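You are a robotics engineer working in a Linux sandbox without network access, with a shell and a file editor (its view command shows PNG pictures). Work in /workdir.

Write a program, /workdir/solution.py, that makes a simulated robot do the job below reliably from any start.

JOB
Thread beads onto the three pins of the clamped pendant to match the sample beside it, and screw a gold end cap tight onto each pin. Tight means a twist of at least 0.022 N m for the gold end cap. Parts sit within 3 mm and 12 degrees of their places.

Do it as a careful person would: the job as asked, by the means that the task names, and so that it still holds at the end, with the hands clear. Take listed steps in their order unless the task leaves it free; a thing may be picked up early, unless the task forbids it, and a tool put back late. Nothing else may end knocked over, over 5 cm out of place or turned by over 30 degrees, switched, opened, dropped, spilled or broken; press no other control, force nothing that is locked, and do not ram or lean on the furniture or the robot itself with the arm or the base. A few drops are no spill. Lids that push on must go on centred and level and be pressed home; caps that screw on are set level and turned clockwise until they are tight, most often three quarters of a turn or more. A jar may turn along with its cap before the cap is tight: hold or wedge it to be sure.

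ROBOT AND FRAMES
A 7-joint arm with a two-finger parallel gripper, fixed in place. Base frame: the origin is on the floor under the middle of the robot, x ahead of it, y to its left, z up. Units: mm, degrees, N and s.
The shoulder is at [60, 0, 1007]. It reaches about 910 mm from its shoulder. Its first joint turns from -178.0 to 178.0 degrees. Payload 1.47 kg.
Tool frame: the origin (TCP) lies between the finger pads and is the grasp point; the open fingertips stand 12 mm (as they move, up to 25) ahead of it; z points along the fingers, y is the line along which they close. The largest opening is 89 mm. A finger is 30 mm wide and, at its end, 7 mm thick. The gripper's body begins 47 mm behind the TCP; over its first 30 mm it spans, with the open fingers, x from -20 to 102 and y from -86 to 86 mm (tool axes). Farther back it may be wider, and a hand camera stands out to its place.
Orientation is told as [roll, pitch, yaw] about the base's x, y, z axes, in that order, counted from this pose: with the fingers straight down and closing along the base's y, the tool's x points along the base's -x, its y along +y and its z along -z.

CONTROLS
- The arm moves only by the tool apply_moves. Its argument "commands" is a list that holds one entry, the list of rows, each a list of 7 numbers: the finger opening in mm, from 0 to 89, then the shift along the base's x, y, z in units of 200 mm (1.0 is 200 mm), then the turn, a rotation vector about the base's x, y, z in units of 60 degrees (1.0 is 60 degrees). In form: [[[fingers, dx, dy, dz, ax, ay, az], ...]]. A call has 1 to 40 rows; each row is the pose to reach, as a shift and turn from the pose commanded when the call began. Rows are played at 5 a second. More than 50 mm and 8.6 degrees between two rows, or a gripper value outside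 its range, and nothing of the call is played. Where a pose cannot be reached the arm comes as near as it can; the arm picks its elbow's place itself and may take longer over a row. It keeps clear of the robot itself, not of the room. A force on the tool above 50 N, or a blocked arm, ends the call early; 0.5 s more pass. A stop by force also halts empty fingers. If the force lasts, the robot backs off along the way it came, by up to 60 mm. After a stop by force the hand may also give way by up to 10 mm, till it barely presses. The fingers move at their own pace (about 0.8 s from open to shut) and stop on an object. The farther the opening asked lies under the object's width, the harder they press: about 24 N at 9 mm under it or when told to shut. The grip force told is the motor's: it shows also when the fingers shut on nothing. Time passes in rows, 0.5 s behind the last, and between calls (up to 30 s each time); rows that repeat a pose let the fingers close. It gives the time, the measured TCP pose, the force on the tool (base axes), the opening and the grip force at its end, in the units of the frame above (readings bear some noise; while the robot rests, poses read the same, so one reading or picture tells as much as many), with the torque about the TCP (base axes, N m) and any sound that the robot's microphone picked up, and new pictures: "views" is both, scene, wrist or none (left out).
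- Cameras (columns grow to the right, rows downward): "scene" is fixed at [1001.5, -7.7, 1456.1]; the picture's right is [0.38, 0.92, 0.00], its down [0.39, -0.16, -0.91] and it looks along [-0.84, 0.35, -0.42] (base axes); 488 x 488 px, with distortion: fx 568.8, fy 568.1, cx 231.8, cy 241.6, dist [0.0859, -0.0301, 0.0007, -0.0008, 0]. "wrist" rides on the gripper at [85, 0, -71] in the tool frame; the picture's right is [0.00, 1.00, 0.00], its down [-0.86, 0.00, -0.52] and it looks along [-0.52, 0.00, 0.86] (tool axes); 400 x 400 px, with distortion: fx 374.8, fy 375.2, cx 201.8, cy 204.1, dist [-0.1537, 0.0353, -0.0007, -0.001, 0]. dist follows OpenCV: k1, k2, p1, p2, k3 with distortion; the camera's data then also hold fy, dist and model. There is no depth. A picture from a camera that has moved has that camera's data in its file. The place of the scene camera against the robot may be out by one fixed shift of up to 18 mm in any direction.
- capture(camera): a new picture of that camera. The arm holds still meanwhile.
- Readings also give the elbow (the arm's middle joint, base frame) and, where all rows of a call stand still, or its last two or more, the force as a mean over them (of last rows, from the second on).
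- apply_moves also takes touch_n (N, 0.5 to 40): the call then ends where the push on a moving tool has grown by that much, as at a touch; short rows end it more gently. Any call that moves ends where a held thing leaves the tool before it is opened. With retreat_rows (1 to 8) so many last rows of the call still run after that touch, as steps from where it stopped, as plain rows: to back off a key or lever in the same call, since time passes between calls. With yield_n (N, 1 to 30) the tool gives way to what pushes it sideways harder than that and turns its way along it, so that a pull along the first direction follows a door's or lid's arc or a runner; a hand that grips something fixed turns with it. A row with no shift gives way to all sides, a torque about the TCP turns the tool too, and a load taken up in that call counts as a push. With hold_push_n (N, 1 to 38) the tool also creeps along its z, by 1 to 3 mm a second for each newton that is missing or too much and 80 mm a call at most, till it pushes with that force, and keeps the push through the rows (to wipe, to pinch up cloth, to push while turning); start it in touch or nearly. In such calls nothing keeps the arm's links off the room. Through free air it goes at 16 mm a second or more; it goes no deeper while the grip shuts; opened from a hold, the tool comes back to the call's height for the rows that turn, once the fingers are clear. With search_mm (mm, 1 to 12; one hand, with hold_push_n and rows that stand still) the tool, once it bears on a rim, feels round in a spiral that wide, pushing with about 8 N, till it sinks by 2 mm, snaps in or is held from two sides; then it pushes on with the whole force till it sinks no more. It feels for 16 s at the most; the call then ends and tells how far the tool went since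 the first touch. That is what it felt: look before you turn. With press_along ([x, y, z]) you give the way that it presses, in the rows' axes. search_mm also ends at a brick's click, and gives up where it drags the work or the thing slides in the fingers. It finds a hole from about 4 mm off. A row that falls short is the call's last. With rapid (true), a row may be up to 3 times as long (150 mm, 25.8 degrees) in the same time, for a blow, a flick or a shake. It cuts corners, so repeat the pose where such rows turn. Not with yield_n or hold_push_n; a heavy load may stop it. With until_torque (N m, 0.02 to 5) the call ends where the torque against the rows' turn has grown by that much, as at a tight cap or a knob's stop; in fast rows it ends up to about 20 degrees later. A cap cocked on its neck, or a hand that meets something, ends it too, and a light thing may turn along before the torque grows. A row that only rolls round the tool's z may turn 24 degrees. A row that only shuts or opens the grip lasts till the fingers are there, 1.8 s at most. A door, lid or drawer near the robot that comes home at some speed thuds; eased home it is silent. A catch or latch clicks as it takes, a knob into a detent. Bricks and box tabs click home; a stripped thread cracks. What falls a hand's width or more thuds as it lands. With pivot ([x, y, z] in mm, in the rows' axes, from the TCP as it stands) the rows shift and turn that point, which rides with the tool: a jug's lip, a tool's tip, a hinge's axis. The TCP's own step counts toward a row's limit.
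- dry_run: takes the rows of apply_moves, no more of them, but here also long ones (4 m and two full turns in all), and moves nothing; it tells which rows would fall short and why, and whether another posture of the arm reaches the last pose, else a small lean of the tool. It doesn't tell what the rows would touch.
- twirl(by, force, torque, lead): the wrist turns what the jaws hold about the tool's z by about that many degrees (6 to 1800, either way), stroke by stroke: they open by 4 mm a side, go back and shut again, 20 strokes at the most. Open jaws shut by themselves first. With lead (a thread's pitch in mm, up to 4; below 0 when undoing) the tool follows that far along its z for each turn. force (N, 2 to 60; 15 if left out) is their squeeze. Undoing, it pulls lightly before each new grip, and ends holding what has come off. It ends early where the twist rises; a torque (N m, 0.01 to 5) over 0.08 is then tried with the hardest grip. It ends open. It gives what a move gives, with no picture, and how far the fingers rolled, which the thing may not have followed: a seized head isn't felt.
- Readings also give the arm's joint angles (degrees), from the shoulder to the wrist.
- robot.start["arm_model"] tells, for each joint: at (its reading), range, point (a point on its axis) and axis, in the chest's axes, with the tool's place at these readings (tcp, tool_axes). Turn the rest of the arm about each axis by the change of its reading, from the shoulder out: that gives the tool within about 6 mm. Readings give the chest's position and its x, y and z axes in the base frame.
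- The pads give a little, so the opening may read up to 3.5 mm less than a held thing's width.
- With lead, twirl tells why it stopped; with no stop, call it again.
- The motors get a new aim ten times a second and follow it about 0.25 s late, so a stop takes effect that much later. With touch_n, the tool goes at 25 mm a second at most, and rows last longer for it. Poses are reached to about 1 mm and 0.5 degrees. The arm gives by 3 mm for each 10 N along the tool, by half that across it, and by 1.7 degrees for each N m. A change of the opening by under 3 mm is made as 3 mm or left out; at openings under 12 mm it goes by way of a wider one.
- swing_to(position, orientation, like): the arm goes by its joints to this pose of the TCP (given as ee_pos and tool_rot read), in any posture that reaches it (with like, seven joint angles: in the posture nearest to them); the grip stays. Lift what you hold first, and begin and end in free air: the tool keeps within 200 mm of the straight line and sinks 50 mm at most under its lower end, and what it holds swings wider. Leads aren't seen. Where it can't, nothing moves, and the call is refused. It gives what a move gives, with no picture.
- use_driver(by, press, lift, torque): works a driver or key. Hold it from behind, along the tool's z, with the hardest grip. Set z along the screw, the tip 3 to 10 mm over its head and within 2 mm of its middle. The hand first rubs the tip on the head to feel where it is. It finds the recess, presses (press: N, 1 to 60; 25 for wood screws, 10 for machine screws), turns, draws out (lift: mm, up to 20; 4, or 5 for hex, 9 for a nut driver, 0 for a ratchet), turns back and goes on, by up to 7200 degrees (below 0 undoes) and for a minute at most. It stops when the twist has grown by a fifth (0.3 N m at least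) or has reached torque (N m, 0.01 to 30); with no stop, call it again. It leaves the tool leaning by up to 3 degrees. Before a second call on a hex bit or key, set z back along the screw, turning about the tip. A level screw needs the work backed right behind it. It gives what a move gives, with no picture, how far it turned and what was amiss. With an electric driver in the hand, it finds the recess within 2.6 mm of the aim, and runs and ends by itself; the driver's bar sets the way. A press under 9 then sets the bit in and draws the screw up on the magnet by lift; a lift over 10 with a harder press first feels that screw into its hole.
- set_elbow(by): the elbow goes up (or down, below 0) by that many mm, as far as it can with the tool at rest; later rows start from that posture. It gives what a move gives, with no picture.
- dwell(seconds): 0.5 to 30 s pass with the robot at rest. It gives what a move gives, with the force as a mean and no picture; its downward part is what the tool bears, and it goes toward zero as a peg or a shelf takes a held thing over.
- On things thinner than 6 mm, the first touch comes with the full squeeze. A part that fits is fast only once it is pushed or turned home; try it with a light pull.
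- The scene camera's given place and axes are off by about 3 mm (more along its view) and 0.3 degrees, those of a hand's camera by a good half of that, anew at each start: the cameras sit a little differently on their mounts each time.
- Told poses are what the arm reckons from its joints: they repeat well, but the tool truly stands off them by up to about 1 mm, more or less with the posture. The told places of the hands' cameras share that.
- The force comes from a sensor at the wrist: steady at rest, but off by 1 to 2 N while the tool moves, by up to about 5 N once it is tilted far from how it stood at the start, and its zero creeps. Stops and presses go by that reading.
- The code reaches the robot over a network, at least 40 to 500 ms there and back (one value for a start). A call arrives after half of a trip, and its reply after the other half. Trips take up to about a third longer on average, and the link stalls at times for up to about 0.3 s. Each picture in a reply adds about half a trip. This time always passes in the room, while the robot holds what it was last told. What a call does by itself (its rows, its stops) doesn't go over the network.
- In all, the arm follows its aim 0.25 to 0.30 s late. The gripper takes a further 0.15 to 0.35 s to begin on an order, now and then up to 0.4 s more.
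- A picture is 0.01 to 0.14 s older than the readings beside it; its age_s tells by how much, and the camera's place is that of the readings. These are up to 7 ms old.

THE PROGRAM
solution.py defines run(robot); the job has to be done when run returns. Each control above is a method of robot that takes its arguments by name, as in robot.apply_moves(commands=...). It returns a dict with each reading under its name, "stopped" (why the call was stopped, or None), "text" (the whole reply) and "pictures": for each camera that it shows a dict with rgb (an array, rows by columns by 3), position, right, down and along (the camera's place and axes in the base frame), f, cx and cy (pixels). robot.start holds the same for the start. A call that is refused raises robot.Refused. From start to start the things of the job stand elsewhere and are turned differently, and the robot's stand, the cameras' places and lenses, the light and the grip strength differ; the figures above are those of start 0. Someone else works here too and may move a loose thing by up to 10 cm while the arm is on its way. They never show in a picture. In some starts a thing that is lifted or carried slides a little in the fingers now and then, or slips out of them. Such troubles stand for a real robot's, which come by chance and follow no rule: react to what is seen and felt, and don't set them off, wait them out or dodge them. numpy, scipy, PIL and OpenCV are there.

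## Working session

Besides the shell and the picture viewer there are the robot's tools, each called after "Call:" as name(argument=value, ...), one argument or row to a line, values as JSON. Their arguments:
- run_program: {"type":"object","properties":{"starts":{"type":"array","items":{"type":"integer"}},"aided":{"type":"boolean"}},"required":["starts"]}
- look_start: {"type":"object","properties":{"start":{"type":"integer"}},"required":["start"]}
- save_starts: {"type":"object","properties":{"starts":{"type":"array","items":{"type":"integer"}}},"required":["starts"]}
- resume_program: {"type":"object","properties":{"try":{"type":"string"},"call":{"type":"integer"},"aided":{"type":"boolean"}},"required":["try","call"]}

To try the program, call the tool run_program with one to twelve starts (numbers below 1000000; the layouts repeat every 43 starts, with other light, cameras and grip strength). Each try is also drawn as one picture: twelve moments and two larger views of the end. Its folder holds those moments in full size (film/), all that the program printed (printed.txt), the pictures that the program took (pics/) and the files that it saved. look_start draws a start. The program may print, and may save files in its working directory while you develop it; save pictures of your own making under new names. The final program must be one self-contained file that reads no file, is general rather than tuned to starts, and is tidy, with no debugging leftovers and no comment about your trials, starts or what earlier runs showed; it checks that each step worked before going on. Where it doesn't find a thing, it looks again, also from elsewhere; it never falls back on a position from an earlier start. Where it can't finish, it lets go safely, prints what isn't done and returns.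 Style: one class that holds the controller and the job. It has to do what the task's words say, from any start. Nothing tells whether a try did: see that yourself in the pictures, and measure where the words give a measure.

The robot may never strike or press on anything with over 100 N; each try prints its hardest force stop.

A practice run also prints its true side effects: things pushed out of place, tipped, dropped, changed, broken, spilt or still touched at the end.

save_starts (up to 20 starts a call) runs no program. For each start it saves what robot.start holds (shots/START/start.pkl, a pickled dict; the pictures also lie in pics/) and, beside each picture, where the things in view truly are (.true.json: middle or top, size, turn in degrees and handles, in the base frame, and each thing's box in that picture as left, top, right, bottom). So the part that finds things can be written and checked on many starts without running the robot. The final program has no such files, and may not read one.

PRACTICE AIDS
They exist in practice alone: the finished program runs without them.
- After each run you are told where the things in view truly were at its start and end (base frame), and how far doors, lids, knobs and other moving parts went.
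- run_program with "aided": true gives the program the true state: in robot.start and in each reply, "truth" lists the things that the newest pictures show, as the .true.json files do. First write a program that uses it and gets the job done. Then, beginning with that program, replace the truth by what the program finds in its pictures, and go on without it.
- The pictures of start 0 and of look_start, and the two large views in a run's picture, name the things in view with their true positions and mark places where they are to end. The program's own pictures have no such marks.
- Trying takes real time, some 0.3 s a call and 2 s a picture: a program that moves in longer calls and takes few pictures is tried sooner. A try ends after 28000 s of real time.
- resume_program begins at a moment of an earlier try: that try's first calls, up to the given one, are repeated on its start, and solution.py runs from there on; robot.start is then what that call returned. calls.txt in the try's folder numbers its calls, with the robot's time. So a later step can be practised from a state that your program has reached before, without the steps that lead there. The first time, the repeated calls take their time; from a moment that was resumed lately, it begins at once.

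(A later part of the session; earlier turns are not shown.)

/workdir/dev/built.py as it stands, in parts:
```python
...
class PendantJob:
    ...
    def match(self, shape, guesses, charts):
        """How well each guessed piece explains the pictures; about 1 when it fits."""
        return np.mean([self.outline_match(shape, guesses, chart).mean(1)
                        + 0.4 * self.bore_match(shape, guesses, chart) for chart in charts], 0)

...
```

Call:
run_program(
  starts=[13,15,16,18,19,20,22,24,26,27,28,29],
)

```text
start 13: the program ran to its end; ended at 858 s after 407 calls; force stops 0; side effects: none; picture: runs/027_start13/film.png
truly, at the start (base frame, mm): pink barrel bead middle [546.0, -84.0, 952.0], turned 63.0 degrees; teal cube bead middle [503.0, 172.0, 951.0], turned -95.0 degrees; white round bead middle [652.0, -78.0, 947.0], turned -160.0 degrees; silver ribbed bead middle [531.0, 278.0, 944.0], turned -20.0 degrees; purple hexagonal bead middle [557.0, -175.0, 951.0], turned -70.0 degrees; pink round bead middle [678.0, 57.0, 947.0], turned 19.0 degrees; blue barrel bead middle [505.0, 21.0, 947.0], turned 151.0 degrees; white cube bead middle [582.0, 182.0, 951.0], turned -71.0 degrees; pink barrel bead middle [535.0, 147.0, 952.0], turned 94.0 degrees; teal cube bead middle [613.0, -22.0, 946.0], turned -17.0 degrees; white round bead middle [636.0, 158.0, 947.0], turned 172.0 degrees; gold end cap middle [532.0, 183.0, 952.0], turned -91.0 degrees; gold end cap middle [681.0, -121.0, 947.0], turned 128.0 degrees; gold end cap middle [579.0, -125.0, 952.0], turned -61.0 degrees; pink cube bead middle [507.0, -175.0, 951.0], turned -70.0 degrees; sample pendant stand middle [556.0, -303.0, 1014.0], turned -83.0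 degrees
truly, at the end (base frame, mm): pink barrel bead middle [562.0, -4.0, 1017.0], turned 48.0 degrees; teal cube bead middle [563.0, 64.0, 1031.0], turned -50.0 degrees; white round bead middle [563.0, -4.0, 1045.0], turned 114.0 degrees; silver ribbed bead middle [563.0, 30.0, 1014.0], turned -21.0 degrees; purple hexagonal bead middle [563.0, 29.0, 1025.0], turned -105.0 degrees; pink round bead middle [563.0, 31.0, 1038.0], turned 34.0 degrees; blue barrel bead middle [563.0, 31.0, 1052.0], turned 112.0 degrees; white cube bead middle [562.0, 30.0, 1066.0], turned -45.0 degrees; pink barrel bead middle [562.0, 65.0, 1017.0], turned 95.0 degrees; teal cube bead middle [562.0, -4.0, 1031.0], turned -134.0 degrees; white round bead middle [563.0, 64.0, 1045.0], turned 171.0 degrees; gold end cap middle [562.0, 30.0, 1081.0], turned -90.0 degrees; gold end cap middle [562.0, 64.0, 1059.0], turned 129.0 degrees; gold end cap middle [562.0, -4.0, 1059.0], turned -44.0 degrees; purple round bead middle [607.0, -75.0, 952.0], turned -70.0 degrees; teal barrel bead middle [481.0, 134.0, 952.0], turned -71.0 degrees
truly, parts that move: bench scale tare button slides from 0 (shut) to 2 (open) mm: -0 at the start, -0 to -0 on the way, -0 at the end
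['# Done: all beads are threaded and the three end caps are tight.'] 857.6

start 15: the program ran to its end; ended at 936 s after 394 calls; force stops 0; side effects: none; picture: runs/027_start15/film.png
truly, at the start (base frame, mm): pink barrel bead middle [360.0, 487.0, 947.0], turned -64.0 degrees; teal cube bead middle [94.0, 476.0, 946.0], turned -53.0 degrees; white round bead middle [552.0, 351.0, 947.0], turned -121.0 degrees; silver ribbed bead middle [132.0, 650.0, 944.0], turned -123.0 degrees; purple hexagonal bead middle [470.0, 260.0, 951.0], turned 108.0 degrees; pink round bead middle [296.0, 587.0, 947.0], turned 165.0 degrees; blue barrel bead middle [361.0, 209.0, 947.0], turned 39.0 degrees; white cube bead middle [228.0, 560.0, 951.0], turned -25.0 degrees; pink barrel bead middle [228.0, 489.0, 952.0], turned -25.0 degrees; teal cube bead middle [341.0, 305.0, 951.0], turned -25.0 degrees; white round bead middle [255.0, 614.0, 947.0], turned 128.0 degrees; gold end cap middle [192.0, 525.0, 952.0], turned -45.0 degrees; gold end cap middle [482.0, 305.0, 952.0], turned -45.0 degrees; gold end cap middle [404.0, 285.0, 952.0], turned 126.0 degrees; teal barrel bead middle [192.0, 454.0, 952.0], turned -25.0 degrees; purple round bead middle [412.0, 376.0, 952.0], turned -25.0 degrees
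truly, at the end (base frame, mm): pink barrel bead middle [330.0, 395.0, 1017.0], turned -169.0 degrees; teal cube bead middle [282.0, 443.0, 1031.0], turned 1.0 degrees; white round bead middle [282.0, 443.0, 1045.0], turned 133.0 degrees; silver ribbed bead middle [306.0, 419.0, 1014.0], turned -122.0 degrees; purple hexagonal bead middle [306.0, 419.0, 1025.0], turned 121.0 degrees; pink round bead middle [306.0, 419.0, 1038.0], turned 151.0 degrees; blue barrel bead middle [306.0, 419.0, 1052.0], turned 128.0 degrees; white cube bead middle [306.0, 419.0, 1066.0], turned 0.0 degrees; pink barrel bead middle [282.0, 442.0, 1017.0], turned -24.0 degrees; teal cube bead middle [330.0, 395.0, 1031.0], turned 0.0 degrees; white round bead middle [330.0, 395.0, 1045.0], turned 128.0 degrees; gold end cap middle [330.0, 395.0, 1059.0], turned -42.0 degrees; gold end cap middle [305.0, 419.0, 1081.0], turned 138.0 degrees; gold end cap middle [281.0, 443.0, 1059.0], turned 128.0 degrees; purple round bead middle [412.0, 376.0, 952.0], turned -25.0 degrees; teal barrel bead middle [192.0, 454.0, 952.0], turned -25.0 degrees
truly, parts that move: bench scale tare button slides from 0 (shut) to 2 (open) mm: -0 at the start, -0 to -0 on the way, -0 at the end
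['# Done: all beads are threaded and the three end caps are tight.'] 935.5

start 16: the program ran to its end; ended at 996 s after 415 calls; force stops 0; side effects: none; picture: runs/027_start16/film.png
truly, at the start (base frame, mm): pink barrel bead middle [421.0, 452.0, 947.0], turned -42.0 degrees; teal cube bead middle [187.0, 452.0, 946.0], turned -91.0 degrees; white round bead middle [556.0, 412.0, 947.0], turned -133.0 degrees; silver ribbed bead middle [212.0, 622.0, 944.0], turned -42.0 degrees; purple hexagonal bead middle [517.0, 270.0, 951.0], turned -25.0 degrees; pink round bead middle [468.0, 454.0, 947.0], turned -26.0 degrees; blue barrel bead middle [462.0, 186.0, 947.0], turned -133.0 degrees; white cube bead middle [273.0, 592.0, 951.0], turned -18.0 degrees; teal cube bead middle [408.0, 240.0, 946.0], turned 138.0 degrees; white round bead middle [167.0, 636.0, 947.0], turned -152.0 degrees; gold end cap middle [228.0, 508.0, 952.0], turned 77.0 degrees; gold end cap middle [630.0, 310.0, 947.0], turned 146.0 degrees; gold end cap middle [460.0, 299.0, 952.0], turned -176.0 degrees; pink cube bead middle [482.0, 235.0, 951.0], turned -25.0 degrees; sample pendant stand middle [573.0, 157.0, 1014.0], turned -42.0 degrees; flocked bead board middle [482.0, 306.0, 942.0], turned -45.0 degrees
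truly, at the end (base frame, mm): pink barrel bead middle [400.0, 395.0, 1017.0], turned -1.0 degrees; teal cube bead middle [401.0, 395.0, 1031.0], turned 180.0 degrees; white round bead middle [400.0, 395.0, 1045.0], turned -104.0 degrees; silver ribbed bead middle [377.0, 419.0, 1014.0], turned -42.0 degrees; purple hexagonal bead middle [376.0, 419.0, 1025.0], turned -1.0 degrees; pink round bead middle [377.0, 419.0, 1038.0], turned 34.0 degrees; blue barrel bead middle [376.0, 419.0, 1052.0], turned -133.0 degrees; white cube bead middle [376.0, 419.0, 1066.0], turned -90.0 degrees; pink barrel bead middle [352.0, 443.0, 1017.0], turned -22.0 degrees; teal cube bead middle [353.0, 443.0, 1031.0], turned 180.0 degrees; white round bead middle [352.0, 443.0, 1045.0], turned -159.0 degrees; gold end cap middle [352.0, 443.0, 1059.0], turned 78.0 degrees; gold end cap middle [376.0, 419.0, 1081.0], turned 149.0 degrees; gold end cap middle [400.0, 395.0, 1059.0], turned 170.0 degrees; teal barrel bead middle [280.0, 424.0, 952.0], turned -23.0 degrees; purple round bead middle [482.0, 376.0, 952.0], turned -25.0 degrees
truly, parts that move: bench scale tare button slides from 0 (shut) to 2 (open) mm: -0 at the start, -0 to -0 on the way, -0 at the end
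['# Done: all beads are threaded and the three end caps are tight.'] 996.1

start 18: the program ran to its end; ended at 951 s after 409 calls; force stops 0; side effects: none; picture: runs/027_start18/film.png
truly, at the start (base frame, mm): pink barrel bead middle [343.0, 535.0, 947.0], turned -87.0 degrees; teal cube bead middle [136.0, 479.0, 951.0], turned -15.0 degrees; white round bead middle [407.0, 480.0, 947.0], turned -95.0 degrees; silver ribbed bead middle [151.0, 552.0, 949.0], turned 66.0 degrees; purple hexagonal bead middle [506.0, 314.0, 946.0], turned 179.0 degrees; pink round bead middle [281.0, 590.0, 947.0], turned -77.0 degrees; blue barrel bead middle [311.0, 272.0, 947.0], turned -84.0 degrees; white cube bead middle [211.0, 670.0, 946.0], turned 140.0 degrees; pink barrel bead middle [198.0, 514.0, 952.0], turned 122.0 degrees; teal cube bead middle [325.0, 341.0, 951.0], turned 0.0 degrees; white round bead middle [111.0, 680.0, 947.0], turned -85.0 degrees; gold end cap middle [164.0, 520.0, 952.0], turned -35.0 degrees; gold end cap middle [492.0, 273.0, 947.0], turned -33.0 degrees; gold end cap middle [375.0, 354.0, 952.0], turned 12.0 degrees; teal barrel bead middle [177.0, 450.0, 952.0], turned -15.0 degrees; flocked bead board middle [164.0, 520.0, 942.0], turned -35.0 degrees
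truly, at the end (base frame, mm): pink barrel bead middle [294.0, 431.0, 1017.0], turned -87.0 degrees; teal cube bead middle [246.0, 478.0, 1031.0], turned 1.0 degrees; white round bead middle [295.0, 431.0, 1045.0], turned -95.0 degrees; silver ribbed bead middle [270.0, 455.0, 1014.0], turned 66.0 degrees; purple hexagonal bead middle [270.0, 455.0, 1025.0], turned 180.0 degrees; pink round bead middle [270.0, 455.0, 1038.0], turned -67.0 degrees; blue barrel bead middle [271.0, 454.0, 1052.0], turned 24.0 degrees; white cube bead middle [270.0, 454.0, 1066.0], turned 91.0 degrees; pink barrel bead middle [246.0, 479.0, 1017.0], turned 137.0 degrees; teal cube bead middle [294.0, 430.0, 1031.0], turned -1.0 degrees; white round bead middle [247.0, 478.0, 1045.0], turned -100.0 degrees; gold end cap middle [294.0, 430.0, 1059.0], turned -30.0 degrees; gold end cap middle [270.0, 454.0, 1081.0], turned -33.0 degrees; gold end cap middle [246.0, 478.0, 1059.0], turned 43.0 degrees; teal barrel bead middle [177.0, 450.0, 952.0], turned -15.0 degrees; purple round bead middle [376.0, 412.0, 952.0], turned -25.0 degrees
truly, parts that move: bench scale tare button slides from 0 (shut) to 2 (open) mm: -0 at the start, -0 to -0 on the way, -0 at the end
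['# Done: all beads are threaded and the three end caps are tight.'] 950.7

start 19: the program ran to its end; ended at 790 s after 379 calls; force stops 0; side effects: none; picture: runs/027_start19/film.png
truly, at the start (base frame, mm): pink barrel bead middle [317.0, 304.0, 952.0], turned -21.0 degrees; teal cube bead middle [100.0, 401.0, 946.0], turned 177.0 degrees; white round bead middle [372.0, 443.0, 947.0], turned 36.0 degrees; silver ribbed bead middle [116.0, 499.0, 949.0], turned -24.0 degrees; purple hexagonal bead middle [423.0, 239.0, 951.0], turned 144.0 degrees; pink round bead middle [217.0, 490.0, 952.0], turned -32.0 degrees; blue barrel bead middle [302.0, 256.0, 952.0], turned -9.0 degrees; white cube bead middle [186.0, 524.0, 951.0], turned -122.0 degrees; pink barrel bead middle [172.0, 445.0, 952.0], turned 45.0 degrees; teal cube bead middle [245.0, 256.0, 949.0], turned 25.0 degrees; white round bead middle [171.0, 649.0, 947.0], turned 39.0 degrees; gold end cap middle [152.0, 464.0, 952.0], turned -44.0 degrees; gold end cap middle [426.0, 276.0, 952.0], turned -41.0 degrees; gold end cap middle [355.0, 271.0, 952.0], turned -41.0 degrees; teal barrel bead middle [153.0, 394.0, 952.0], turned -24.0 degrees; purple round bead middle [350.0, 342.0, 952.0], turned -21.0 degrees
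truly, at the end (base frame, mm): pink barrel bead middle [294.0, 360.0, 1017.0], turned 145.0 degrees; teal cube bead middle [246.0, 408.0, 1031.0], turned 93.0 degrees; white round bead middle [295.0, 360.0, 1045.0], turned 35.0 degrees; silver ribbed bead middle [270.0, 384.0, 1014.0], turned -24.0 degrees; purple hexagonal bead middle [270.0, 384.0, 1025.0], turned 122.0 degrees; pink round bead middle [270.0, 384.0, 1038.0], turned -47.0 degrees; blue barrel bead middle [270.0, 384.0, 1052.0], turned -9.0 degrees; white cube bead middle [270.0, 384.0, 1066.0], turned -177.0 degrees; pink barrel bead middle [246.0, 408.0, 1017.0], turned 45.0 degrees; teal cube bead middle [294.0, 360.0, 1031.0], turned 2.0 degrees; white round bead middle [246.0, 408.0, 1045.0], turned 68.0 degrees; gold end cap middle [294.0, 359.0, 1059.0], turned -42.0 degrees; gold end cap middle [270.0, 383.0, 1081.0], turned -39.0 degrees; gold end cap middle [246.0, 407.0, 1059.0], turned -54.0 degrees; purple round bead middle [350.0, 342.0, 952.0], turned -21.0 degrees; teal barrel bead middle [153.0, 394.0, 952.0], turned -24.0 degrees
truly, parts that move: bench scale tare button slides from 0 (shut) to 2 (open) mm: -0 at the start, -0 to -0 on the way, -0 at the end
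['# Done: all beads are threaded and the three end caps are tight.'] 790.3

start 20: the program ran to its end; ended at 1041 s after 422 calls; force stops 0; side effects: none; picture: runs/027_start20/film.png
truly, at the start (base frame, mm): pink barrel bead middle [527.0, 232.0, 947.0], turned -16.0 degrees; teal cube bead middle [403.0, 227.0, 946.0], turned -78.0 degrees; white round bead middle [575.0, 119.0, 947.0], turned -176.0 degrees; silver ribbed bead middle [393.0, 467.0, 944.0], turned 64.0 degrees; purple hexagonal bead middle [446.0, -27.0, 951.0], turned -70.0 degrees; pink round bead middle [549.0, 155.0, 947.0], turned 171.0 degrees; blue barrel bead middle [409.0, 54.0, 952.0], turned 115.0 degrees; white cube bead middle [566.0, 267.0, 946.0], turned -107.0 degrees; pink barrel bead middle [421.0, 135.0, 947.0], turned 37.0 degrees; teal cube bead middle [360.0, 145.0, 946.0], turned 175.0 degrees; white round bead middle [523.0, 469.0, 947.0], turned 134.0 degrees; gold end cap middle [444.0, 348.0, 952.0], turned 104.0 degrees; gold end cap middle [496.0, -27.0, 952.0], turned -90.0 degrees; gold end cap middle [446.0, 23.0, 952.0], turned -90.0 degrees; pink cube bead middle [396.0, -27.0, 951.0], turned -70.0 degrees; flocked bead board middle [446.0, 23.0, 942.0], turned -90.0 degrees
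truly, at the end (base frame, mm): pink barrel bead middle [462.0, 215.0, 1017.0], turned -91.0 degrees; teal cube bead middle [462.0, 147.0, 1031.0], turned 132.0 degrees; white round bead middle [463.0, 146.0, 1045.0], turned -175.0 degrees; silver ribbed bead middle [463.0, 181.0, 1014.0], turned 66.0 degrees; purple hexagonal bead middle [463.0, 180.0, 1025.0], turned -46.0 degrees; pink round bead middle [463.0, 180.0, 1038.0], turned 141.0 degrees; blue barrel bead middle [463.0, 180.0, 1052.0], turned 114.0 degrees; white cube bead middle [463.0, 181.0, 1066.0], turned -137.0 degrees; pink barrel bead middle [462.0, 146.0, 1017.0], turned 111.0 degrees; teal cube bead middle [462.0, 215.0, 1031.0], turned 134.0 degrees; white round bead middle [463.0, 214.0, 1045.0], turned 156.0 degrees; gold end cap middle [462.0, 180.0, 1081.0], turned 105.0 degrees; gold end cap middle [462.0, 214.0, 1059.0], turned -90.0 degrees; gold end cap middle [462.0, 146.0, 1059.0], turned -90.0 degrees; purple round bead middle [495.0, 73.0, 952.0], turned -70.0 degrees; teal barrel bead middle [407.0, 285.0, 952.0], turned -70.0 degrees
truly, parts that move: bench scale tare button slides from 0 (shut) to 2 (open) mm: -0 at the start, -0 to -0 on the way, -0 at the end
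['# Done: all beads are threaded and the three end caps are tight.'] 1040.9

start 22: the program ran to its end; ended at 1021 s after 444 calls; force stops 0; side effects: none; picture: runs/027_start22/film.png
truly, at the start (base frame, mm): pink barrel bead middle [436.0, 24.0, 951.0], turned -95.0 degrees; teal cube bead middle [306.0, 280.0, 946.0], turned -89.0 degrees; white round bead middle [508.0, -95.0, 947.0], turned -125.0 degrees; silver ribbed bead middle [319.0, 419.0, 944.0], turned 80.0 degrees; purple hexagonal bead middle [437.0, -85.0, 951.0], turned -41.0 degrees; pink round bead middle [489.0, 171.0, 947.0], turned -162.0 degrees; blue barrel bead middle [304.0, 49.0, 947.0], turned -48.0 degrees; white cube bead middle [512.0, 342.0, 946.0], turned -37.0 degrees; pink barrel bead middle [499.0, 104.0, 947.0], turned 170.0 degrees; teal cube bead middle [388.0, 49.0, 951.0], turned -129.0 degrees; white round bead middle [524.0, 392.0, 947.0], turned -7.0 degrees; gold end cap middle [393.0, 320.0, 952.0], turned 176.0 degrees; gold end cap middle [507.0, 10.0, 947.0], turned -28.0 degrees; gold end cap middle [449.0, -24.0, 952.0], turned -48.0 degrees; pink cube bead middle [381.0, -74.0, 951.0], turned -72.0 degrees; flocked bead board middle [425.0, -25.0, 942.0], turned -92.0 degrees
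truly, at the end (base frame, mm): pink barrel bead middle [412.0, 95.0, 1017.0], turned -177.0 degrees; teal cube bead middle [412.0, 164.0, 1031.0], turned -47.0 degrees; white round bead middle [413.0, 96.0, 1045.0], turned -112.0 degrees; silver ribbed bead middle [413.0, 130.0, 1014.0], turned 87.0 degrees; purple hexagonal bead middle [413.0, 130.0, 1025.0], turned -46.0 degrees; pink round bead middle [413.0, 130.0, 1038.0], turned -87.0 degrees; blue barrel bead middle [412.0, 129.0, 1052.0], turned 42.0 degrees; white cube bead middle [413.0, 130.0, 1066.0], turned -46.0 degrees; pink barrel bead middle [413.0, 164.0, 1017.0], turned 140.0 degrees; teal cube bead middle [412.0, 96.0, 1031.0], turned -138.0 degrees; white round bead middle [413.0, 165.0, 1045.0], turned -8.0 degrees; gold end cap middle [412.0, 130.0, 1081.0], turned 178.0 degrees; gold end cap middle [412.0, 96.0, 1059.0], turned 6.0 degrees; gold end cap middle [412.0, 164.0, 1059.0], turned -47.0 degrees; teal barrel bead middle [357.0, 235.0, 952.0], turned -70.0 degrees; purple round bead middle [470.0, 25.0, 952.0], turned -70.0 degrees
truly, parts that move: bench scale tare button slides from 0 (shut) to 2 (open) mm: -0 at the start, -0 to -0 on the way, -0 at the end
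['# Done: all beads are threaded and the three end caps are tight.'] 1021.3

start 24: the program ran to its end; ended at 848 s after 416 calls; force stops 0; side effects: none; picture: runs/027_start24/film.png
truly, at the start (base frame, mm): pink barrel bead middle [302.0, 285.0, 952.0], turned -23.0 degrees; teal cube bead middle [-2.0, 435.0, 951.0], turned -79.0 degrees; white round bead middle [478.0, 280.0, 947.0], turned 9.0 degrees; silver ribbed bead middle [41.0, 520.0, 949.0], turned 142.0 degrees; purple hexagonal bead middle [376.0, 102.0, 946.0], turned 19.0 degrees; pink round bead middle [333.0, 421.0, 947.0], turned -17.0 degrees; blue barrel bead middle [241.0, 209.0, 947.0], turned -121.0 degrees; white cube bead middle [192.0, 386.0, 946.0], turned -166.0 degrees; pink barrel bead middle [119.0, 456.0, 952.0], turned 81.0 degrees; teal cube bead middle [267.0, 249.0, 951.0], turned -23.0 degrees; white round bead middle [143.0, 553.0, 947.0], turned -88.0 degrees; gold end cap middle [75.0, 436.0, 952.0], turned 165.0 degrees; gold end cap middle [461.0, 207.0, 947.0], turned -46.0 degrees; gold end cap middle [316.0, 245.0, 952.0], turned 5.0 degrees; purple round bead middle [336.0, 322.0, 952.0], turned -23.0 degrees; flocked bead board middle [338.0, 251.0, 942.0], turned -43.0 degrees
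truly, at the end (base frame, mm): pink barrel bead middle [259.0, 324.0, 1017.0], turned -43.0 degrees; teal cube bead middle [211.0, 372.0, 1031.0], turned -89.0 degrees; white round bead middle [211.0, 372.0, 1045.0], turned 15.0 degrees; silver ribbed bead middle [234.0, 349.0, 1014.0], turned 142.0 degrees; purple hexagonal bead middle [235.0, 348.0, 1025.0], turned 1.0 degrees; pink round bead middle [234.0, 348.0, 1038.0], turned -65.0 degrees; blue barrel bead middle [235.0, 348.0, 1052.0], turned -120.0 degrees; white cube bead middle [235.0, 348.0, 1066.0], turned -179.0 degrees; pink barrel bead middle [211.0, 373.0, 1017.0], turned 36.0 degrees; teal cube bead middle [259.0, 324.0, 1031.0], turned 1.0 degrees; white round bead middle [259.0, 325.0, 1045.0], turned -88.0 degrees; gold end cap middle [211.0, 372.0, 1059.0], turned 167.0 degrees; gold end cap middle [235.0, 348.0, 1081.0], turned -52.0 degrees; gold end cap middle [259.0, 324.0, 1059.0], turned -9.0 degrees; purple round bead middle [336.0, 322.0, 952.0], turned -23.0 degrees; flocked bead board middle [338.0, 251.0, 942.0], turned -43.0 degrees
truly, parts that move: bench scale tare button slides from 0 (shut) to 2 (open) mm: -0 at the start, -0 to -0 on the way, -0 at the end
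['# Done: all beads are threaded and the three end caps are tight.'] 847.6

start 26: the program ran to its end; ended at 939 s after 419 calls; force stops 0; side effects: none; picture: runs/027_start26/film.png
truly, at the start (base frame, mm): pink barrel bead middle [290.0, 541.0, 947.0], turned 137.0 degrees; teal cube bead middle [26.0, 554.0, 946.0], turned 124.0 degrees; white round bead middle [376.0, 385.0, 952.0], turned 140.0 degrees; silver ribbed bead middle [49.0, 737.0, 944.0], turned 44.0 degrees; purple hexagonal bead middle [367.0, 332.0, 951.0], turned 177.0 degrees; pink round bead middle [331.0, 552.0, 947.0], turned 64.0 degrees; blue barrel bead middle [221.0, 425.0, 947.0], turned -60.0 degrees; white cube bead middle [254.0, 588.0, 946.0], turned 25.0 degrees; pink barrel bead middle [136.0, 473.0, 947.0], turned 156.0 degrees; teal cube bead middle [174.0, 410.0, 946.0], turned -18.0 degrees; white round bead middle [4.0, 695.0, 947.0], turned 13.0 degrees; gold end cap middle [119.0, 606.0, 952.0], turned -48.0 degrees; gold end cap middle [414.0, 388.0, 952.0], turned -57.0 degrees; gold end cap middle [341.0, 376.0, 952.0], turned -45.0 degrees; teal barrel bead middle [116.0, 535.0, 952.0], turned -28.0 degrees; flocked bead board middle [119.0, 606.0, 942.0], turned -48.0 degrees
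truly, at the end (base frame, mm): pink barrel bead middle [211.0, 514.0, 1017.0], turned -133.0 degrees; teal cube bead middle [211.0, 514.0, 1031.0], turned 90.0 degrees; white round bead middle [259.0, 465.0, 1045.0], turned 125.0 degrees; silver ribbed bead middle [235.0, 490.0, 1014.0], turned 66.0 degrees; purple hexagonal bead middle [234.0, 490.0, 1025.0], turned 1.0 degrees; pink round bead middle [234.0, 490.0, 1038.0], turned 68.0 degrees; blue barrel bead middle [235.0, 490.0, 1052.0], turned 165.0 degrees; white cube bead middle [235.0, 490.0, 1066.0], turned 91.0 degrees; pink barrel bead middle [258.0, 466.0, 1017.0], turned 156.0 degrees; teal cube bead middle [259.0, 465.0, 1031.0], turned 1.0 degrees; white round bead middle [210.0, 514.0, 1045.0], turned 25.0 degrees; gold end cap middle [235.0, 489.0, 1081.0], turned -44.0 degrees; gold end cap middle [211.0, 513.0, 1059.0], turned 33.0 degrees; gold end cap middle [259.0, 465.0, 1059.0], turned -59.0 degrees; purple round bead middle [341.0, 447.0, 952.0], turned -25.0 degrees; teal barrel bead middle [116.0, 535.0, 952.0], turned -28.0 degrees
truly, parts that move: bench scale tare button slides from 0 (shut) to 2 (open) mm: -0 at the start, -0 to -0 on the way, -0 at the end
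['# Done: all beads are threaded and the three end caps are tight.'] 938.5

start 27: the program ran to its end; ended at 864 s after 380 calls; force stops 0; side effects: none; picture: runs/027_start27/film.png
truly, at the start (base frame, mm): pink barrel bead middle [290.0, 380.0, 952.0], turned -45.0 degrees; teal cube bead middle [80.0, 505.0, 951.0], turned -126.0 degrees; white round bead middle [295.0, 465.0, 947.0], turned -149.0 degrees; silver ribbed bead middle [64.0, 559.0, 949.0], turned 99.0 degrees; purple hexagonal bead middle [333.0, 290.0, 951.0], turned -45.0 degrees; pink round bead middle [250.0, 516.0, 947.0], turned -13.0 degrees; blue barrel bead middle [266.0, 314.0, 952.0], turned -45.0 degrees; white cube bead middle [208.0, 601.0, 946.0], turned 90.0 degrees; pink barrel bead middle [137.0, 538.0, 952.0], turned -62.0 degrees; teal cube bead middle [225.0, 361.0, 951.0], turned 71.0 degrees; white round bead middle [65.0, 661.0, 947.0], turned 147.0 degrees; gold end cap middle [87.0, 537.0, 952.0], turned -41.0 degrees; gold end cap middle [425.0, 411.0, 947.0], turned -114.0 degrees; gold end cap middle [312.0, 335.0, 952.0], turned -65.0 degrees; pink cube bead middle [288.0, 268.0, 951.0], turned -45.0 degrees; flocked bead board middle [312.0, 335.0, 942.0], turned -65.0 degrees
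truly, at the end (base frame, mm): pink barrel bead middle [224.0, 430.0, 1017.0], turned -45.0 degrees; teal cube bead middle [175.0, 479.0, 1031.0], turned -90.0 degrees; white round bead middle [224.0, 431.0, 1045.0], turned -179.0 degrees; silver ribbed bead middle [199.0, 455.0, 1014.0], turned 101.0 degrees; purple hexagonal bead middle [199.0, 455.0, 1025.0], turned -60.0 degrees; pink round bead middle [199.0, 455.0, 1038.0], turned 76.0 degrees; blue barrel bead middle [199.0, 455.0, 1052.0], turned -45.0 degrees; white cube bead middle [200.0, 455.0, 1066.0], turned 90.0 degrees; pink barrel bead middle [175.0, 478.0, 1017.0], turned -66.0 degrees; teal cube bead middle [224.0, 431.0, 1031.0], turned 89.0 degrees; white round bead middle [176.0, 478.0, 1045.0], turned 160.0 degrees; gold end cap middle [223.0, 430.0, 1059.0], turned -38.0 degrees; gold end cap middle [199.0, 454.0, 1081.0], turned -22.0 degrees; gold end cap middle [175.0, 478.0, 1059.0], turned -100.0 degrees; teal barrel bead middle [92.0, 466.0, 952.0], turned -21.0 degrees; purple round bead middle [335.0, 402.0, 952.0], turned -45.0 degrees
truly, parts that move: bench scale tare button slides from 0 (shut) to 2 (open) mm: -0 at the start, -0 to -0 on the way, -0 at the end
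['# Done: all beads are threaded and the three end caps are tight.'] 863.8

start 28: the program ran to its end; ended at 1005 s after 438 calls; force stops 0; side effects: none; picture: runs/027_start28/film.png
truly, at the start (base frame, mm): pink barrel bead middle [332.0, -328.0, 947.0], turned -137.0 degrees; teal cube bead middle [366.0, -290.0, 946.0], turned 70.0 degrees; white round bead middle [445.0, -413.0, 947.0], turned -17.0 degrees; silver ribbed bead middle [592.0, -275.0, 944.0], turned 120.0 degrees; purple hexagonal bead middle [181.0, -488.0, 946.0], turned 48.0 degrees; pink round bead middle [479.0, -394.0, 947.0], turned 84.0 degrees; blue barrel bead middle [215.0, -359.0, 947.0], turned -89.0 degrees; white cube bead middle [540.0, -271.0, 951.0], turned -126.0 degrees; pink barrel bead middle [433.0, -354.0, 947.0], turned -96.0 degrees; teal cube bead middle [257.0, -327.0, 947.0], turned 25.0 degrees; white round bead middle [641.0, -220.0, 947.0], turned 176.0 degrees; gold end cap middle [515.0, -222.0, 952.0], turned -163.0 degrees; gold end cap middle [239.0, -574.0, 947.0], turned 35.0 degrees; gold end cap middle [270.0, -447.0, 952.0], turned -135.0 degrees; sample pendant stand middle [112.0, -528.0, 1014.0], turned -113.0 degrees; pink cube bead middle [199.0, -447.0, 951.0], turned -115.0 degrees
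truly, at the end (base frame, mm): pink barrel bead middle [359.0, -365.0, 1017.0], turned 7.0 degrees; teal cube bead middle [360.0, -365.0, 1031.0], turned -88.0 degrees; white round bead middle [360.0, -365.0, 1045.0], turned -48.0 degrees; silver ribbed bead middle [384.0, -341.0, 1014.0], turned 113.0 degrees; purple hexagonal bead middle [383.0, -342.0, 1025.0], turned 91.0 degrees; pink round bead middle [384.0, -340.0, 1038.0], turned 103.0 degrees; blue barrel bead middle [383.0, -341.0, 1052.0], turned -89.0 degrees; white cube bead middle [383.0, -341.0, 1066.0], turned -88.0 degrees; pink barrel bead middle [408.0, -317.0, 1017.0], turned -99.0 degrees; teal cube bead middle [408.0, -317.0, 1031.0], turned 0.0 degrees; white round bead middle [408.0, -316.0, 1045.0], turned 174.0 degrees; gold end cap middle [407.0, -317.0, 1059.0], turned -162.0 degrees; gold end cap middle [383.0, -341.0, 1081.0], turned 37.0 degrees; gold end cap middle [359.0, -365.0, 1059.0], turned -148.0 degrees; purple round bead middle [341.0, -447.0, 952.0], turned -115.0 degrees; teal barrel bead middle [419.0, -228.0, 952.0], turned -115.0 degrees
truly, parts that move: bench scale tare button slides from 0 (shut) to 2 (open) mm: -0 at the start, -0 to -0 on the way, -0 at the end
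['# Done: all beads are threaded and the three end caps are tight.'] 1004.9

start 29: the program ran to its end; ended at 978 s after 421 calls; force stops 0; side effects: none; picture: runs/027_start29/film.png
truly, at the start (base frame, mm): teal cube bead middle [456.0, -119.0, 946.0], turned -126.0 degrees; white round bead middle [385.0, -422.0, 947.0], turned -114.0 degrees; silver ribbed bead middle [582.0, -149.0, 944.0], turned 83.0 degrees; purple hexagonal bead middle [213.0, -506.0, 948.0], turned 109.0 degrees; pink round bead middle [459.0, -403.0, 947.0], turned 27.0 degrees; blue barrel bead middle [235.0, -411.0, 952.0], turned -115.0 degrees; white cube bead middle [561.0, -241.0, 951.0], turned -48.0 degrees; pink barrel bead middle [360.0, -279.0, 947.0], turned -90.0 degrees; teal cube bead middle [275.0, -385.0, 951.0], turned 153.0 degrees; white round bead middle [626.0, -170.0, 947.0], turned -44.0 degrees; gold end cap middle [471.0, -277.0, 952.0], turned 163.0 degrees; gold end cap middle [369.0, -488.0, 947.0], turned 140.0 degrees; gold end cap middle [277.0, -440.0, 952.0], turned -132.0 degrees; teal barrel bead middle [402.0, -258.0, 952.0], turned -112.0 degrees; flocked bead board middle [473.0, -255.0, 942.0], turned -132.0 degrees
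truly, at the end (base frame, mm): pink barrel bead middle [360.0, -365.0, 1017.0], turned 10.0 degrees; teal cube bead middle [408.0, -316.0, 1031.0], turned -178.0 degrees; white round bead middle [360.0, -365.0, 1045.0], turned -17.0 degrees; silver ribbed bead middle [384.0, -341.0, 1014.0], turned 76.0 degrees; purple hexagonal bead middle [384.0, -342.0, 1025.0], turned 30.0 degrees; pink round bead middle [384.0, -340.0, 1038.0], turned 58.0 degrees; blue barrel bead middle [384.0, -341.0, 1052.0], turned -114.0 degrees; white cube bead middle [384.0, -341.0, 1066.0], turned -89.0 degrees; pink barrel bead middle [407.0, -317.0, 1017.0], turned 87.0 degrees; teal cube bead middle [359.0, -365.0, 1031.0], turned -180.0 degrees; white round bead middle [408.0, -317.0, 1045.0], turned -44.0 degrees; gold end cap middle [359.0, -365.0, 1059.0], turned 163.0 degrees; gold end cap middle [383.0, -341.0, 1081.0], turned 143.0 degrees; gold end cap middle [407.0, -317.0, 1059.0], turned -110.0 degrees; teal barrel bead middle [402.0, -258.0, 952.0], turned -112.0 degrees; purple round bead middle [341.0, -447.0, 952.0], turned -115.0 degrees
truly, parts that move: bench scale tare button slides from 0 (shut) to 2 (open) mm: -0 at the start, -0 to -0 on the way, -0 at the end
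['# Done: all beads are threaded and the three end caps are tight.'] 977.6
```

```bash
cd /workdir && python dev/A.py 027
```

```text
027_start13 {'setdown': 2, 'inspect': 23, 'blank': 1} lead 0.12 turned ['870', '919', '880']
     # detour 6 35 [ 632.5   29.3 1034.8   29.6    0. ] [622.95 -41.96 988.17 116.95  35.  ]
     # detour 1 165.0 [ 562.5   59.4 1099.1   85.6    0.1] [ 626.9   138.82 1038.62   89.9     0.  ]
     # detour 1 165.0 [ 561.9   -4.4 1098.5   29.7   -0.4] [ 666.95 -183.65 1038.62   29.9     0.  ]
     # detour 1 165.0 [ 561.7   64.  1099.3  -25.3    0.3] [ 473.98  164.94 1038.62  -30.1     0.  ]
027_start15 {'setdown': 0, 'inspect': 20, 'blank': 0} lead 0.06 turned ['874', '877', '900']
     # detour 1 165.0 [ 530.3   253.1  1102.4   189.84  -24.9 ] [ 545.5   225.46 1102.23 -134.    -25.  ]
     # detour 1 105 [491.5  363.1  997.9  134.87 -20.  ] [ 551.71  349.62  988.28 -120.      0.  ]
     # detour 2 165.0 [ 551.6  348.9  988.  -119.8   -0. ] [ 280.71  443.39 1110.07  135.02    0.  ]
     # detour 8 165.0 [ 281.4  443.1 1098.9   86.3    0.1] [ 466.48  225.5  1019.06   45.02   20.  ]
027_start16 {'setdown': 2, 'inspect': 23, 'blank': 0} lead 0.13 turned ['867', '912', '874']
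     # detour 18 70 [431.8 456.5 989.6  29.7 -15.1] [296.89 517.45 988.32  35.75 -15.  ]
     # detour 1 165.0 [ 399.6  394.6 1097.8   81.8   -0.2] [ 282.84  482.04 1038.32  104.88    0.  ]
027_start18 {'setdown': 4, 'inspect': 22, 'blank': 0} lead 0.12 turned ['879', '901', '892']
     # detour 1 165.0 [ 294.5  429.4 1098.3   83.     0.1] [ 347.45  299.9  1039.02   15.      0.  ]
     # detour 3 165.0 [ 247.5  478.  1098.8   31.7   -0.1] [ 518.26  234.93 1047.72   45.    -20.  ]
027_start19 {'setdown': 1, 'inspect': 21, 'blank': 0} lead 0.1 turned ['886', '896', '894']
     # detour 3 165.0 [ 455.4   155.7  1102.7    80.28  -25.  ] [ 429.7    55.82 1102.73 -109.    -25.  ]
     # detour 2 165.0 [ 289.8  364.6 1098.4  -44.8   -0. ] [ 183.28  253.76 1039.02  -45.01    0.  ]
     # detour 3 165.0 [ 248.   405.9 1099.1  135.1   -0. ] [ 176.53  501.96 1040.05  134.99    0.  ]
     # detour 1 165.0 [ 293.1  359.5 1099.2   76.9    0.2] [ 416.66  274.93 1039.02  134.99    0.  ]
     # detour 4 165.0 [ 245.9  408.  1099.6   69.6   -0.2] [ 457.92  226.49 1039.02   74.99    0.  ]
027_start20 {'setdown': 2, 'inspect': 23, 'blank': 1} lead 0.13 turned ['899', '910', '964']
     # detour 4 165.0 [ 583.8 -165.1 1102.2  -43.7  -11.9] [ 336.37  -44.63 1038.62  -29.91    0.  ]
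     # detour 6 70 [ 480.2  101.3 1060.4  -60.2   -0.1] [ 412.76  121.83  989.2  -120.    -30.  ]
     # detour 1 70 [ 365.3   154.1  1019.3    29.73   20.1 ] [ 392.    261.88 1019.57   30.09   20.  ]
     # detour 1 165.0 [ 491.7  264.4 1012.9   90.    -0.1] [531.7  232.06 989.53 165.     0.  ]
     # detour 10 165.0 [531.5 231.6 990.3 165.1  -0.1] [ 461.83  210.3  1110.81   90.09    0.  ]
     # detour 1 165.0 [ 462.2  210.3 1098.5   90.2    0.2] [ 465.49  272.15 1038.62  120.09    0.  ]
     # detour 4 165.0 [ 462.3  211.4 1098.1   90.3    0. ] [ 388.7   255.26 1038.62  120.09    0.  ]
     # detour 3 165.0 [ 461.6  146.7 1099.    21.2   -0.2] [ 455.17  -72.1  1038.62    0.09    0.  ]
     # detour 6 165.0 [ 461.3  214.8 1098.5   18.3   -0.3] [ 404.29  304.39 1038.62    0.09    0.  ]
027_start22 {'setdown': 5, 'inspect': 28, 'blank': 1} lead 0.09 turned ['901', '909', '894']
     # detour 8 165.0 [ 446.   -146.2  1102.     20.04  -25.  ] [ 346.61 -173.86 1102.03 -169.    -25.  ]
     # hover [1.87 3.  ] -0.23
     # detour 2 165.0 [ 411.9   96.  1097.6   14.5    0.2] [ 391.81  -41.86 1038.32  -29.98    0.  ]
     # detour 2 165.0 [ 412.2  164.1 1098.1   17.4    0.1] [ 353.04  276.03 1038.32    0.02    0.  ]
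027_start24 {'setdown': 3, 'inspect': 24, 'blank': 0} lead 0.18 turned ['881', '877', '872']
     # detour 11 165.0 [ 472.6    88.7  1102.3  -115.68  -25.1 ] [ 525.44  177.52 1102.33   55.    -25.  ]
     # detour 1 105 [123.2 455.7 993.5 179.8  -0.1] [ 213.74  369.1  1108.5   134.96    0.  ]
     # detour 2 165.0 [ 214.2  369.3 1096.9  135.2    0. ] [ 128.84  392.1  1038.62  134.96    0.  ]
     # touched 8.729
     # detour 1 165.0 [ 258.9  324.1 1097.8   13.8    0.1] [  45.76  382.33 1038.62   14.96    0.  ]
     # detour 3 165.0 [ 210.5  371.8 1097.3   91.1   -0. ] [ 500.01  231.   1063.05  104.96  -20.  ]
027_start26 {'setdown': 3, 'inspect': 23, 'blank': 0} lead 0.13 turned ['920', '898', '900']
     # detour 12 165.0 [ 452.5   264.4  1101.8    32.38  -24.8 ] [ 358.87  224.58 1101.83  194.    -25.  ]
     # detour 7 165.0 [ 194.1  585.7 1037.6  -45.2   -0.2] [ 301.61  591.39 1012.35  -45.06    0.  ]
     # detour 19 165.0 [ 301.6  591.8 1012.7  -44.9    0. ] [ 315.49  382.2  1038.12  -45.06    0.  ]
     # detour 4 105 [ 194.9  585.6 1038.1  -45.2    0. ] [ 301.94  591.66 1012.35  -45.06    0.  ]
     # detour 4 165.0 [ 211.2  513.7 1098.6   76.5   -0.1] [ 175.13  576.61 1038.12  104.94    0.  ]
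027_start27 {'setdown': 1, 'inspect': 22, 'blank': 1} lead 0.18 turned ['895', '884', '898']
     # detour 6 165.0 [ 439.3  221.5 1102.5 -134.   -25. ] [ 514.53  288.43 1101.94   37.    -12.  ]
     # detour 4 165.0 [ 514.2   288.5  1101.9    37.08  -11.8 ] [ 424.4   249.91 1101.93  190.    -25.  ]
     # detour 2 165.0 [ 223.5  429.9 1098.4   73.7    0.3] [ 284.29  281.28 1038.22   15.11    0.  ]
     # detour 3 165.0 [254.2 342.7 992.9 180.    0. ] [ 177.45  475.79 1110.68  135.11    0.  ]
     # detour 2 165.0 [ 175.2  478.  1097.5   92.9    0. ] [ 477.92  383.86 1038.22  105.11    0.  ]
027_start28 {'setdown': 5, 'inspect': 27, 'blank': 0} lead 0.18 turned ['845', '886', '865']
     # detour 8 165.0 [  58.8  -522.4  1102.9  -187.92  -25.  ] [ 157.06 -544.   1102.34  -17.    -12.  ]
     # detour 3 165.0 [ 156.4  -544.2  1103.1   -17.28  -11.9 ] [  72.92 -493.73 1102.33 -224.    -25.  ]
     # detour 1 70 [ 315.9 -394.7 1059.9 -135.1   -0. ] [ 319.67 -320.79  990.34 -210.    -20.  ]
     # detour 2 105 [ 320.  -320.7  990.7 -209.8  -20.2] [ 483.74 -264.15  988.9   -31.94  -20.  ]
     # detour 3 165.0 [ 359.4 -365.5 1098.3 -135.3   -0.1] [ 431.79 -401.3  1063.05  -15.12  -20.  ]
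     # detour 1 35 [ 509.6 -338.8 1014.1  -15.1  -19.8] [ 444.93 -361.38  990.14  -30.    -20.  ]
     # detour 1 35 [ 444.3  -361.1   989.1   -29.97  -20.2 ] [ 483.67 -264.11  989.17  -31.94  -20.  ]
     # detour 4 165.0 [ 358.9 -365.  1098.7  -84.9   -0.3] [ 461.24 -195.26 1038.62  -75.12    0.  ]
     # detour 1 165.0 [ 406.8 -316.5 1097.6  -28.3    0.2] [ 189.44 -604.89 1038.62  -15.12    0.  ]
027_start29 {'setdown': 4, 'inspect': 24, 'blank': 0} lead 0.12 turned ['864', '880', '891']
     # detour 4 165.0 [  97.3 -558.7 1100.9 -183.8  -25.2] [ 193.22 -572.62 1105.2   -13.      0.  ]
     # detour 3 165.0 [ 316.2 -396.8 1014.2 -164.9  -29.8] [ 464.87 -218.24  988.86  -58.12  -25.  ]
     # detour 1 165.0 [ 404.1 -319.6 1096.6   47.1   -0.1] [ 564.81 -302.5  1037.62   44.96    0.  ]
     # detour 2 165.0 [ 472.1 -274.7  992.6   45.1   -0.1] [ 361.51 -362.08 1109.51   44.96    0.  ]
     # detour 1 165.0 [ 359.4 -364.7 1097.4  -14.4   -0.2] [ 279.82 -500.7  1037.62   44.96    0.  ]
     # detour 2 165.0 [ 407.4 -316.7 1096.5  -22.5   -0.2] [ 319.4  -517.81 1037.62  -15.04    0.  ]
```

View /workdir/runs/027_start29/film.png

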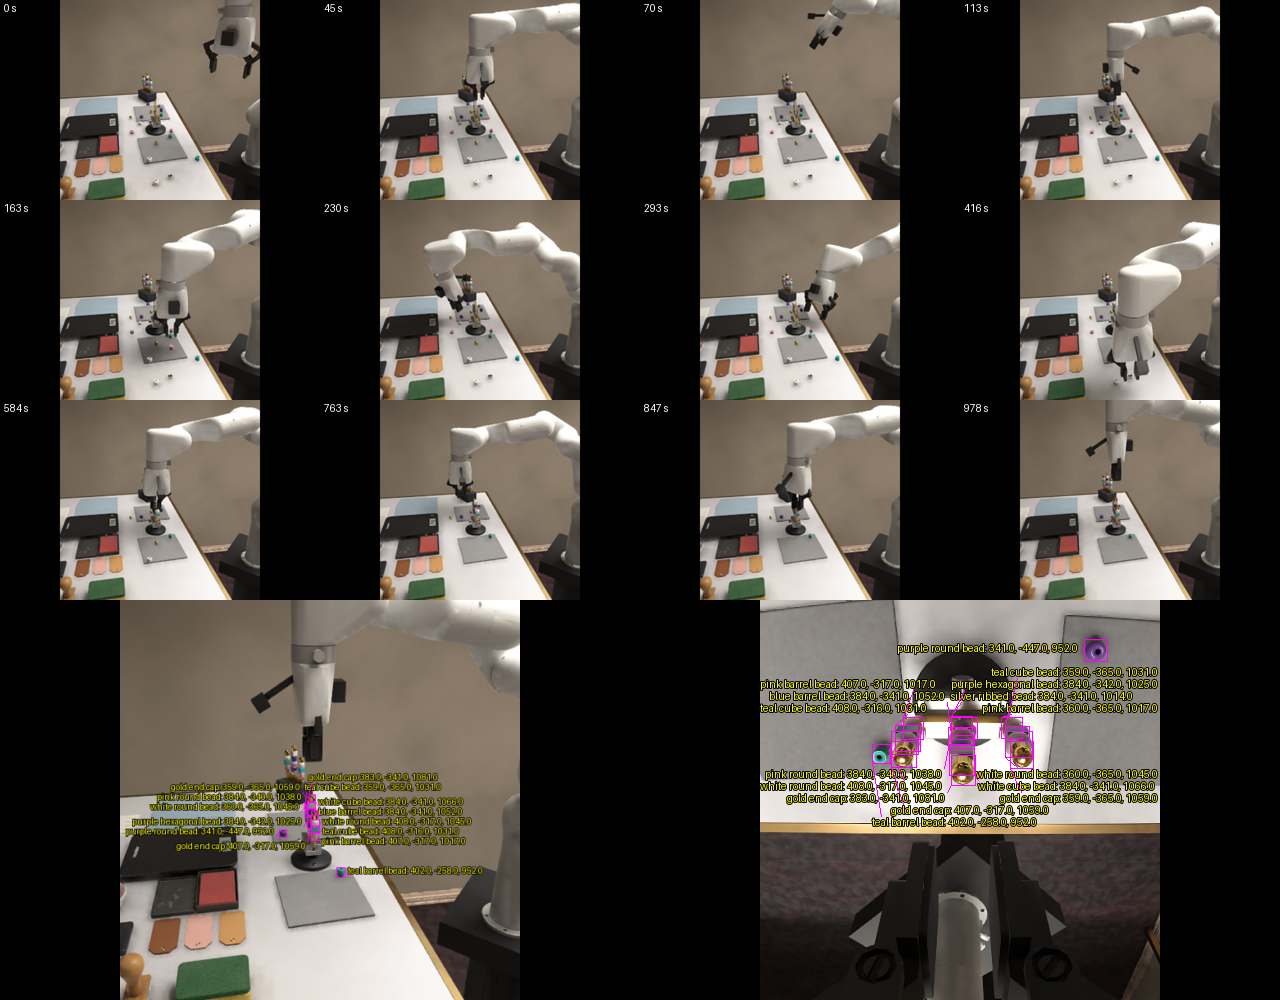

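```bash
cd /workdir && cat > dev/B.py <<'E'
import sys,glob,re,collections,numpy as np
W=collections.defaultdict(list); M=collections.defaultdict(list)
for d in sorted(sum((glob.glob(f'/workdir/runs/{a}*') for a in sys.argv[1:]),[])):
    L=open(d+'/calls.log').read().split('\n'); last=None
    for k,l in enumerate(L):
        m=re.match(r'# inspect (\w+) \[(.*?)\] (\w+) (\w+) \[.*?\] (\S+) (\S+) \| (\w+) (\w+) (\S+)',l)
        if m:
            last=m
            if float(m[6])>=0.35 and m[3]!=m[7]: M[(m[1],m[3],m[7])].append((round(float(m[6])-float(m[9]),2),d[-11:]))
        if l.startswith('# grip '): direct='True' in l
        if l.startswith('# gripped') and direct: W[(last[1],last[3])].append(float(l.split()[-1]))
for k,v in sorted(W.items()): print(k,len(v),np.round(np.percentile(v,[0,10,50,90,100]),1))
for k,v in sorted(M.items()): v.sort(); print(k,len(v),v[:4],np.median([x[0] for x in v]))
E
python dev/B.py 024 026 027
```

```text
('blue', 'barrel') 28 [12.5 12.8 13.2 13.6 13.7]
('gold', 'cap') 84 [11.9 12.  12.4 12.5 12.5]
('pale', 'cube') 28 [12.7 13.1 13.2 13.3 13.3]
('pale', 'ribbed') 29 [13.4 13.6 14.  14.5 14.5]
('pale', 'round') 59 [13.9 14.3 15.1 15.3 15.6]
('pink', 'barrel') 60 [12.2 12.7 13.6 13.7 13.7]
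('pink', 'round') 28 [13.9 14.  14.8 15.3 15.7]
('purple', 'hexagonal') 28 [15.5 15.5 15.6 15.7 15.7]
('teal', 'cube') 62 [12.7 13.1 13.2 13.3 13.3]
('blue', 'barrel', 'cube') 15 [(0.21, '024_start31'), (0.34, '/026_start8'), (0.34, '026_start10'), (0.38, '027_start26')] 0.44
('blue', 'barrel', 'round') 5 [(0.37, '027_start18'), (0.41, '027_start13'), (0.45, '/026_start7'), (0.46, '027_start20')] 0.45
('pale', 'cube', 'barrel') 7 [(0.21, '/026_start7'), (0.23, '024_start21'), (0.28, '027_start22'), (0.29, '027_start16')] 0.29
('pale', 'cube', 'hexagonal') 2 [(0.21, '/024_start2'), (0.29, '/026_start7')] 0.25
('pale', 'cube', 'round') 11 [(0.11, '027_start18'), (0.33, '027_start24'), (0.34, '027_start19'), (0.35, '/026_start1')] 0.37
('pale', 'ribbed', 'barrel') 16 [(0.04, '/026_start9'), (0.04, '/026_start9'), (0.06, '/026_start1'), (0.07, '/026_start9')] 0.1
('pale', 'ribbed', 'cube') 1 [(0.13, '027_start18')] 0.13
('pale', 'ribbed', 'round') 11 [(0.01, '/026_start4'), (0.03, '/026_start4'), (0.04, '/026_start4'), (0.05, '/026_start4')] 0.06
('pale', 'round', 'barrel') 5 [(0.28, '/026_start7'), (0.28, '024_start21'), (0.28, '026_start25'), (0.28, '027_start29')] 0.28
('pale', 'round', 'cube') 40 [(0.07, '027_start15'), (0.07, '027_start27'), (0.1, '027_start15'), (0.12, '/026_start9')] 0.275
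('pale', 'round', 'hexagonal') 23 [(0.2, '027_start22'), (0.21, '027_start22'), (0.22, '/026_start7'), (0.22, '027_start18')] 0.29
('pale', 'round', 'ribbed') 1 [(0.0, '027_start19')] 0.0
('pink', 'barrel', 'cube') 31 [(0.16, '027_start22'), (0.17, '/026_start8'), (0.19, '024_start33'), (0.24, '026_start10')] 0.3
('pink', 'barrel', 'hexagonal') 2 [(0.18, '027_start22'), (0.31, '024_start11')] 0.245
('pink', 'barrel', 'round') 37 [(0.2, '027_start16'), (0.22, '024_start31'), (0.24, '/026_start4'), (0.24, '024_start17')] 0.3
('pink', 'cube', 'round') 1 [(0.45, '024_start21')] 0.45
('pink', 'round', 'barrel') 2 [(0.2, '027_start20'), (0.23, '/026_start6')] 0.21500000000000002
('pink', 'round', 'cube') 24 [(0.02, '/024_start2'), (0.06, '024_start39'), (0.11, '/026_start1'), (0.11, '027_start16')] 0.26
('pink', 'round', 'hexagonal') 17 [(0.18, '/024_start2'), (0.19, '024_start21'), (0.21, '027_start16'), (0.24, '/024_start2')] 0.27
('purple', 'hexagonal', 'cube') 7 [(0.09, '027_start29'), (0.14, '024_start11'), (0.17, '/026_start1'), (0.21, '/026_start9')] 0.21
('purple', 'hexagonal', 'round') 28 [(0.1, '024_start17'), (0.13, '024_start17'), (0.14, '027_start20'), (0.15, '027_start22')] 0.265
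('purple', 'round', 'barrel') 23 [(0.02, '027_start29'), (0.08, '027_start29'), (0.11, '026_start12'), (0.12, '027_start20')] 0.21
('purple', 'round', 'cube') 6 [(0.14, '027_start13'), (0.19, '/026_start1'), (0.2, '/026_start4'), (0.2, '/026_start8')] 0.2
('teal', 'barrel', 'cube') 17 [(0.3, '026_start10'), (0.34, '/026_start1'), (0.34, '024_start25'), (0.35, '024_start39')] 0.37
('teal', 'barrel', 'round') 18 [(0.3, '/024_start2'), (0.32, '027_start20'), (0.33, '/026_start7'), (0.33, '027_start27')] 0.36
('teal', 'cube', 'barrel') 18 [(0.21, '/024_start2'), (0.23, '/026_start9'), (0.24, '027_start13'), (0.26, '027_start13')] 0.315
('teal', 'cube', 'hexagonal') 2 [(0.34, '027_start27'), (0.37, '/026_start8')] 0.355
('teal', 'cube', 'round') 16 [(0.28, '026_start25'), (0.31, '/026_start6'), (0.32, '027_start18'), (0.32, '027_start29')] 0.375
```

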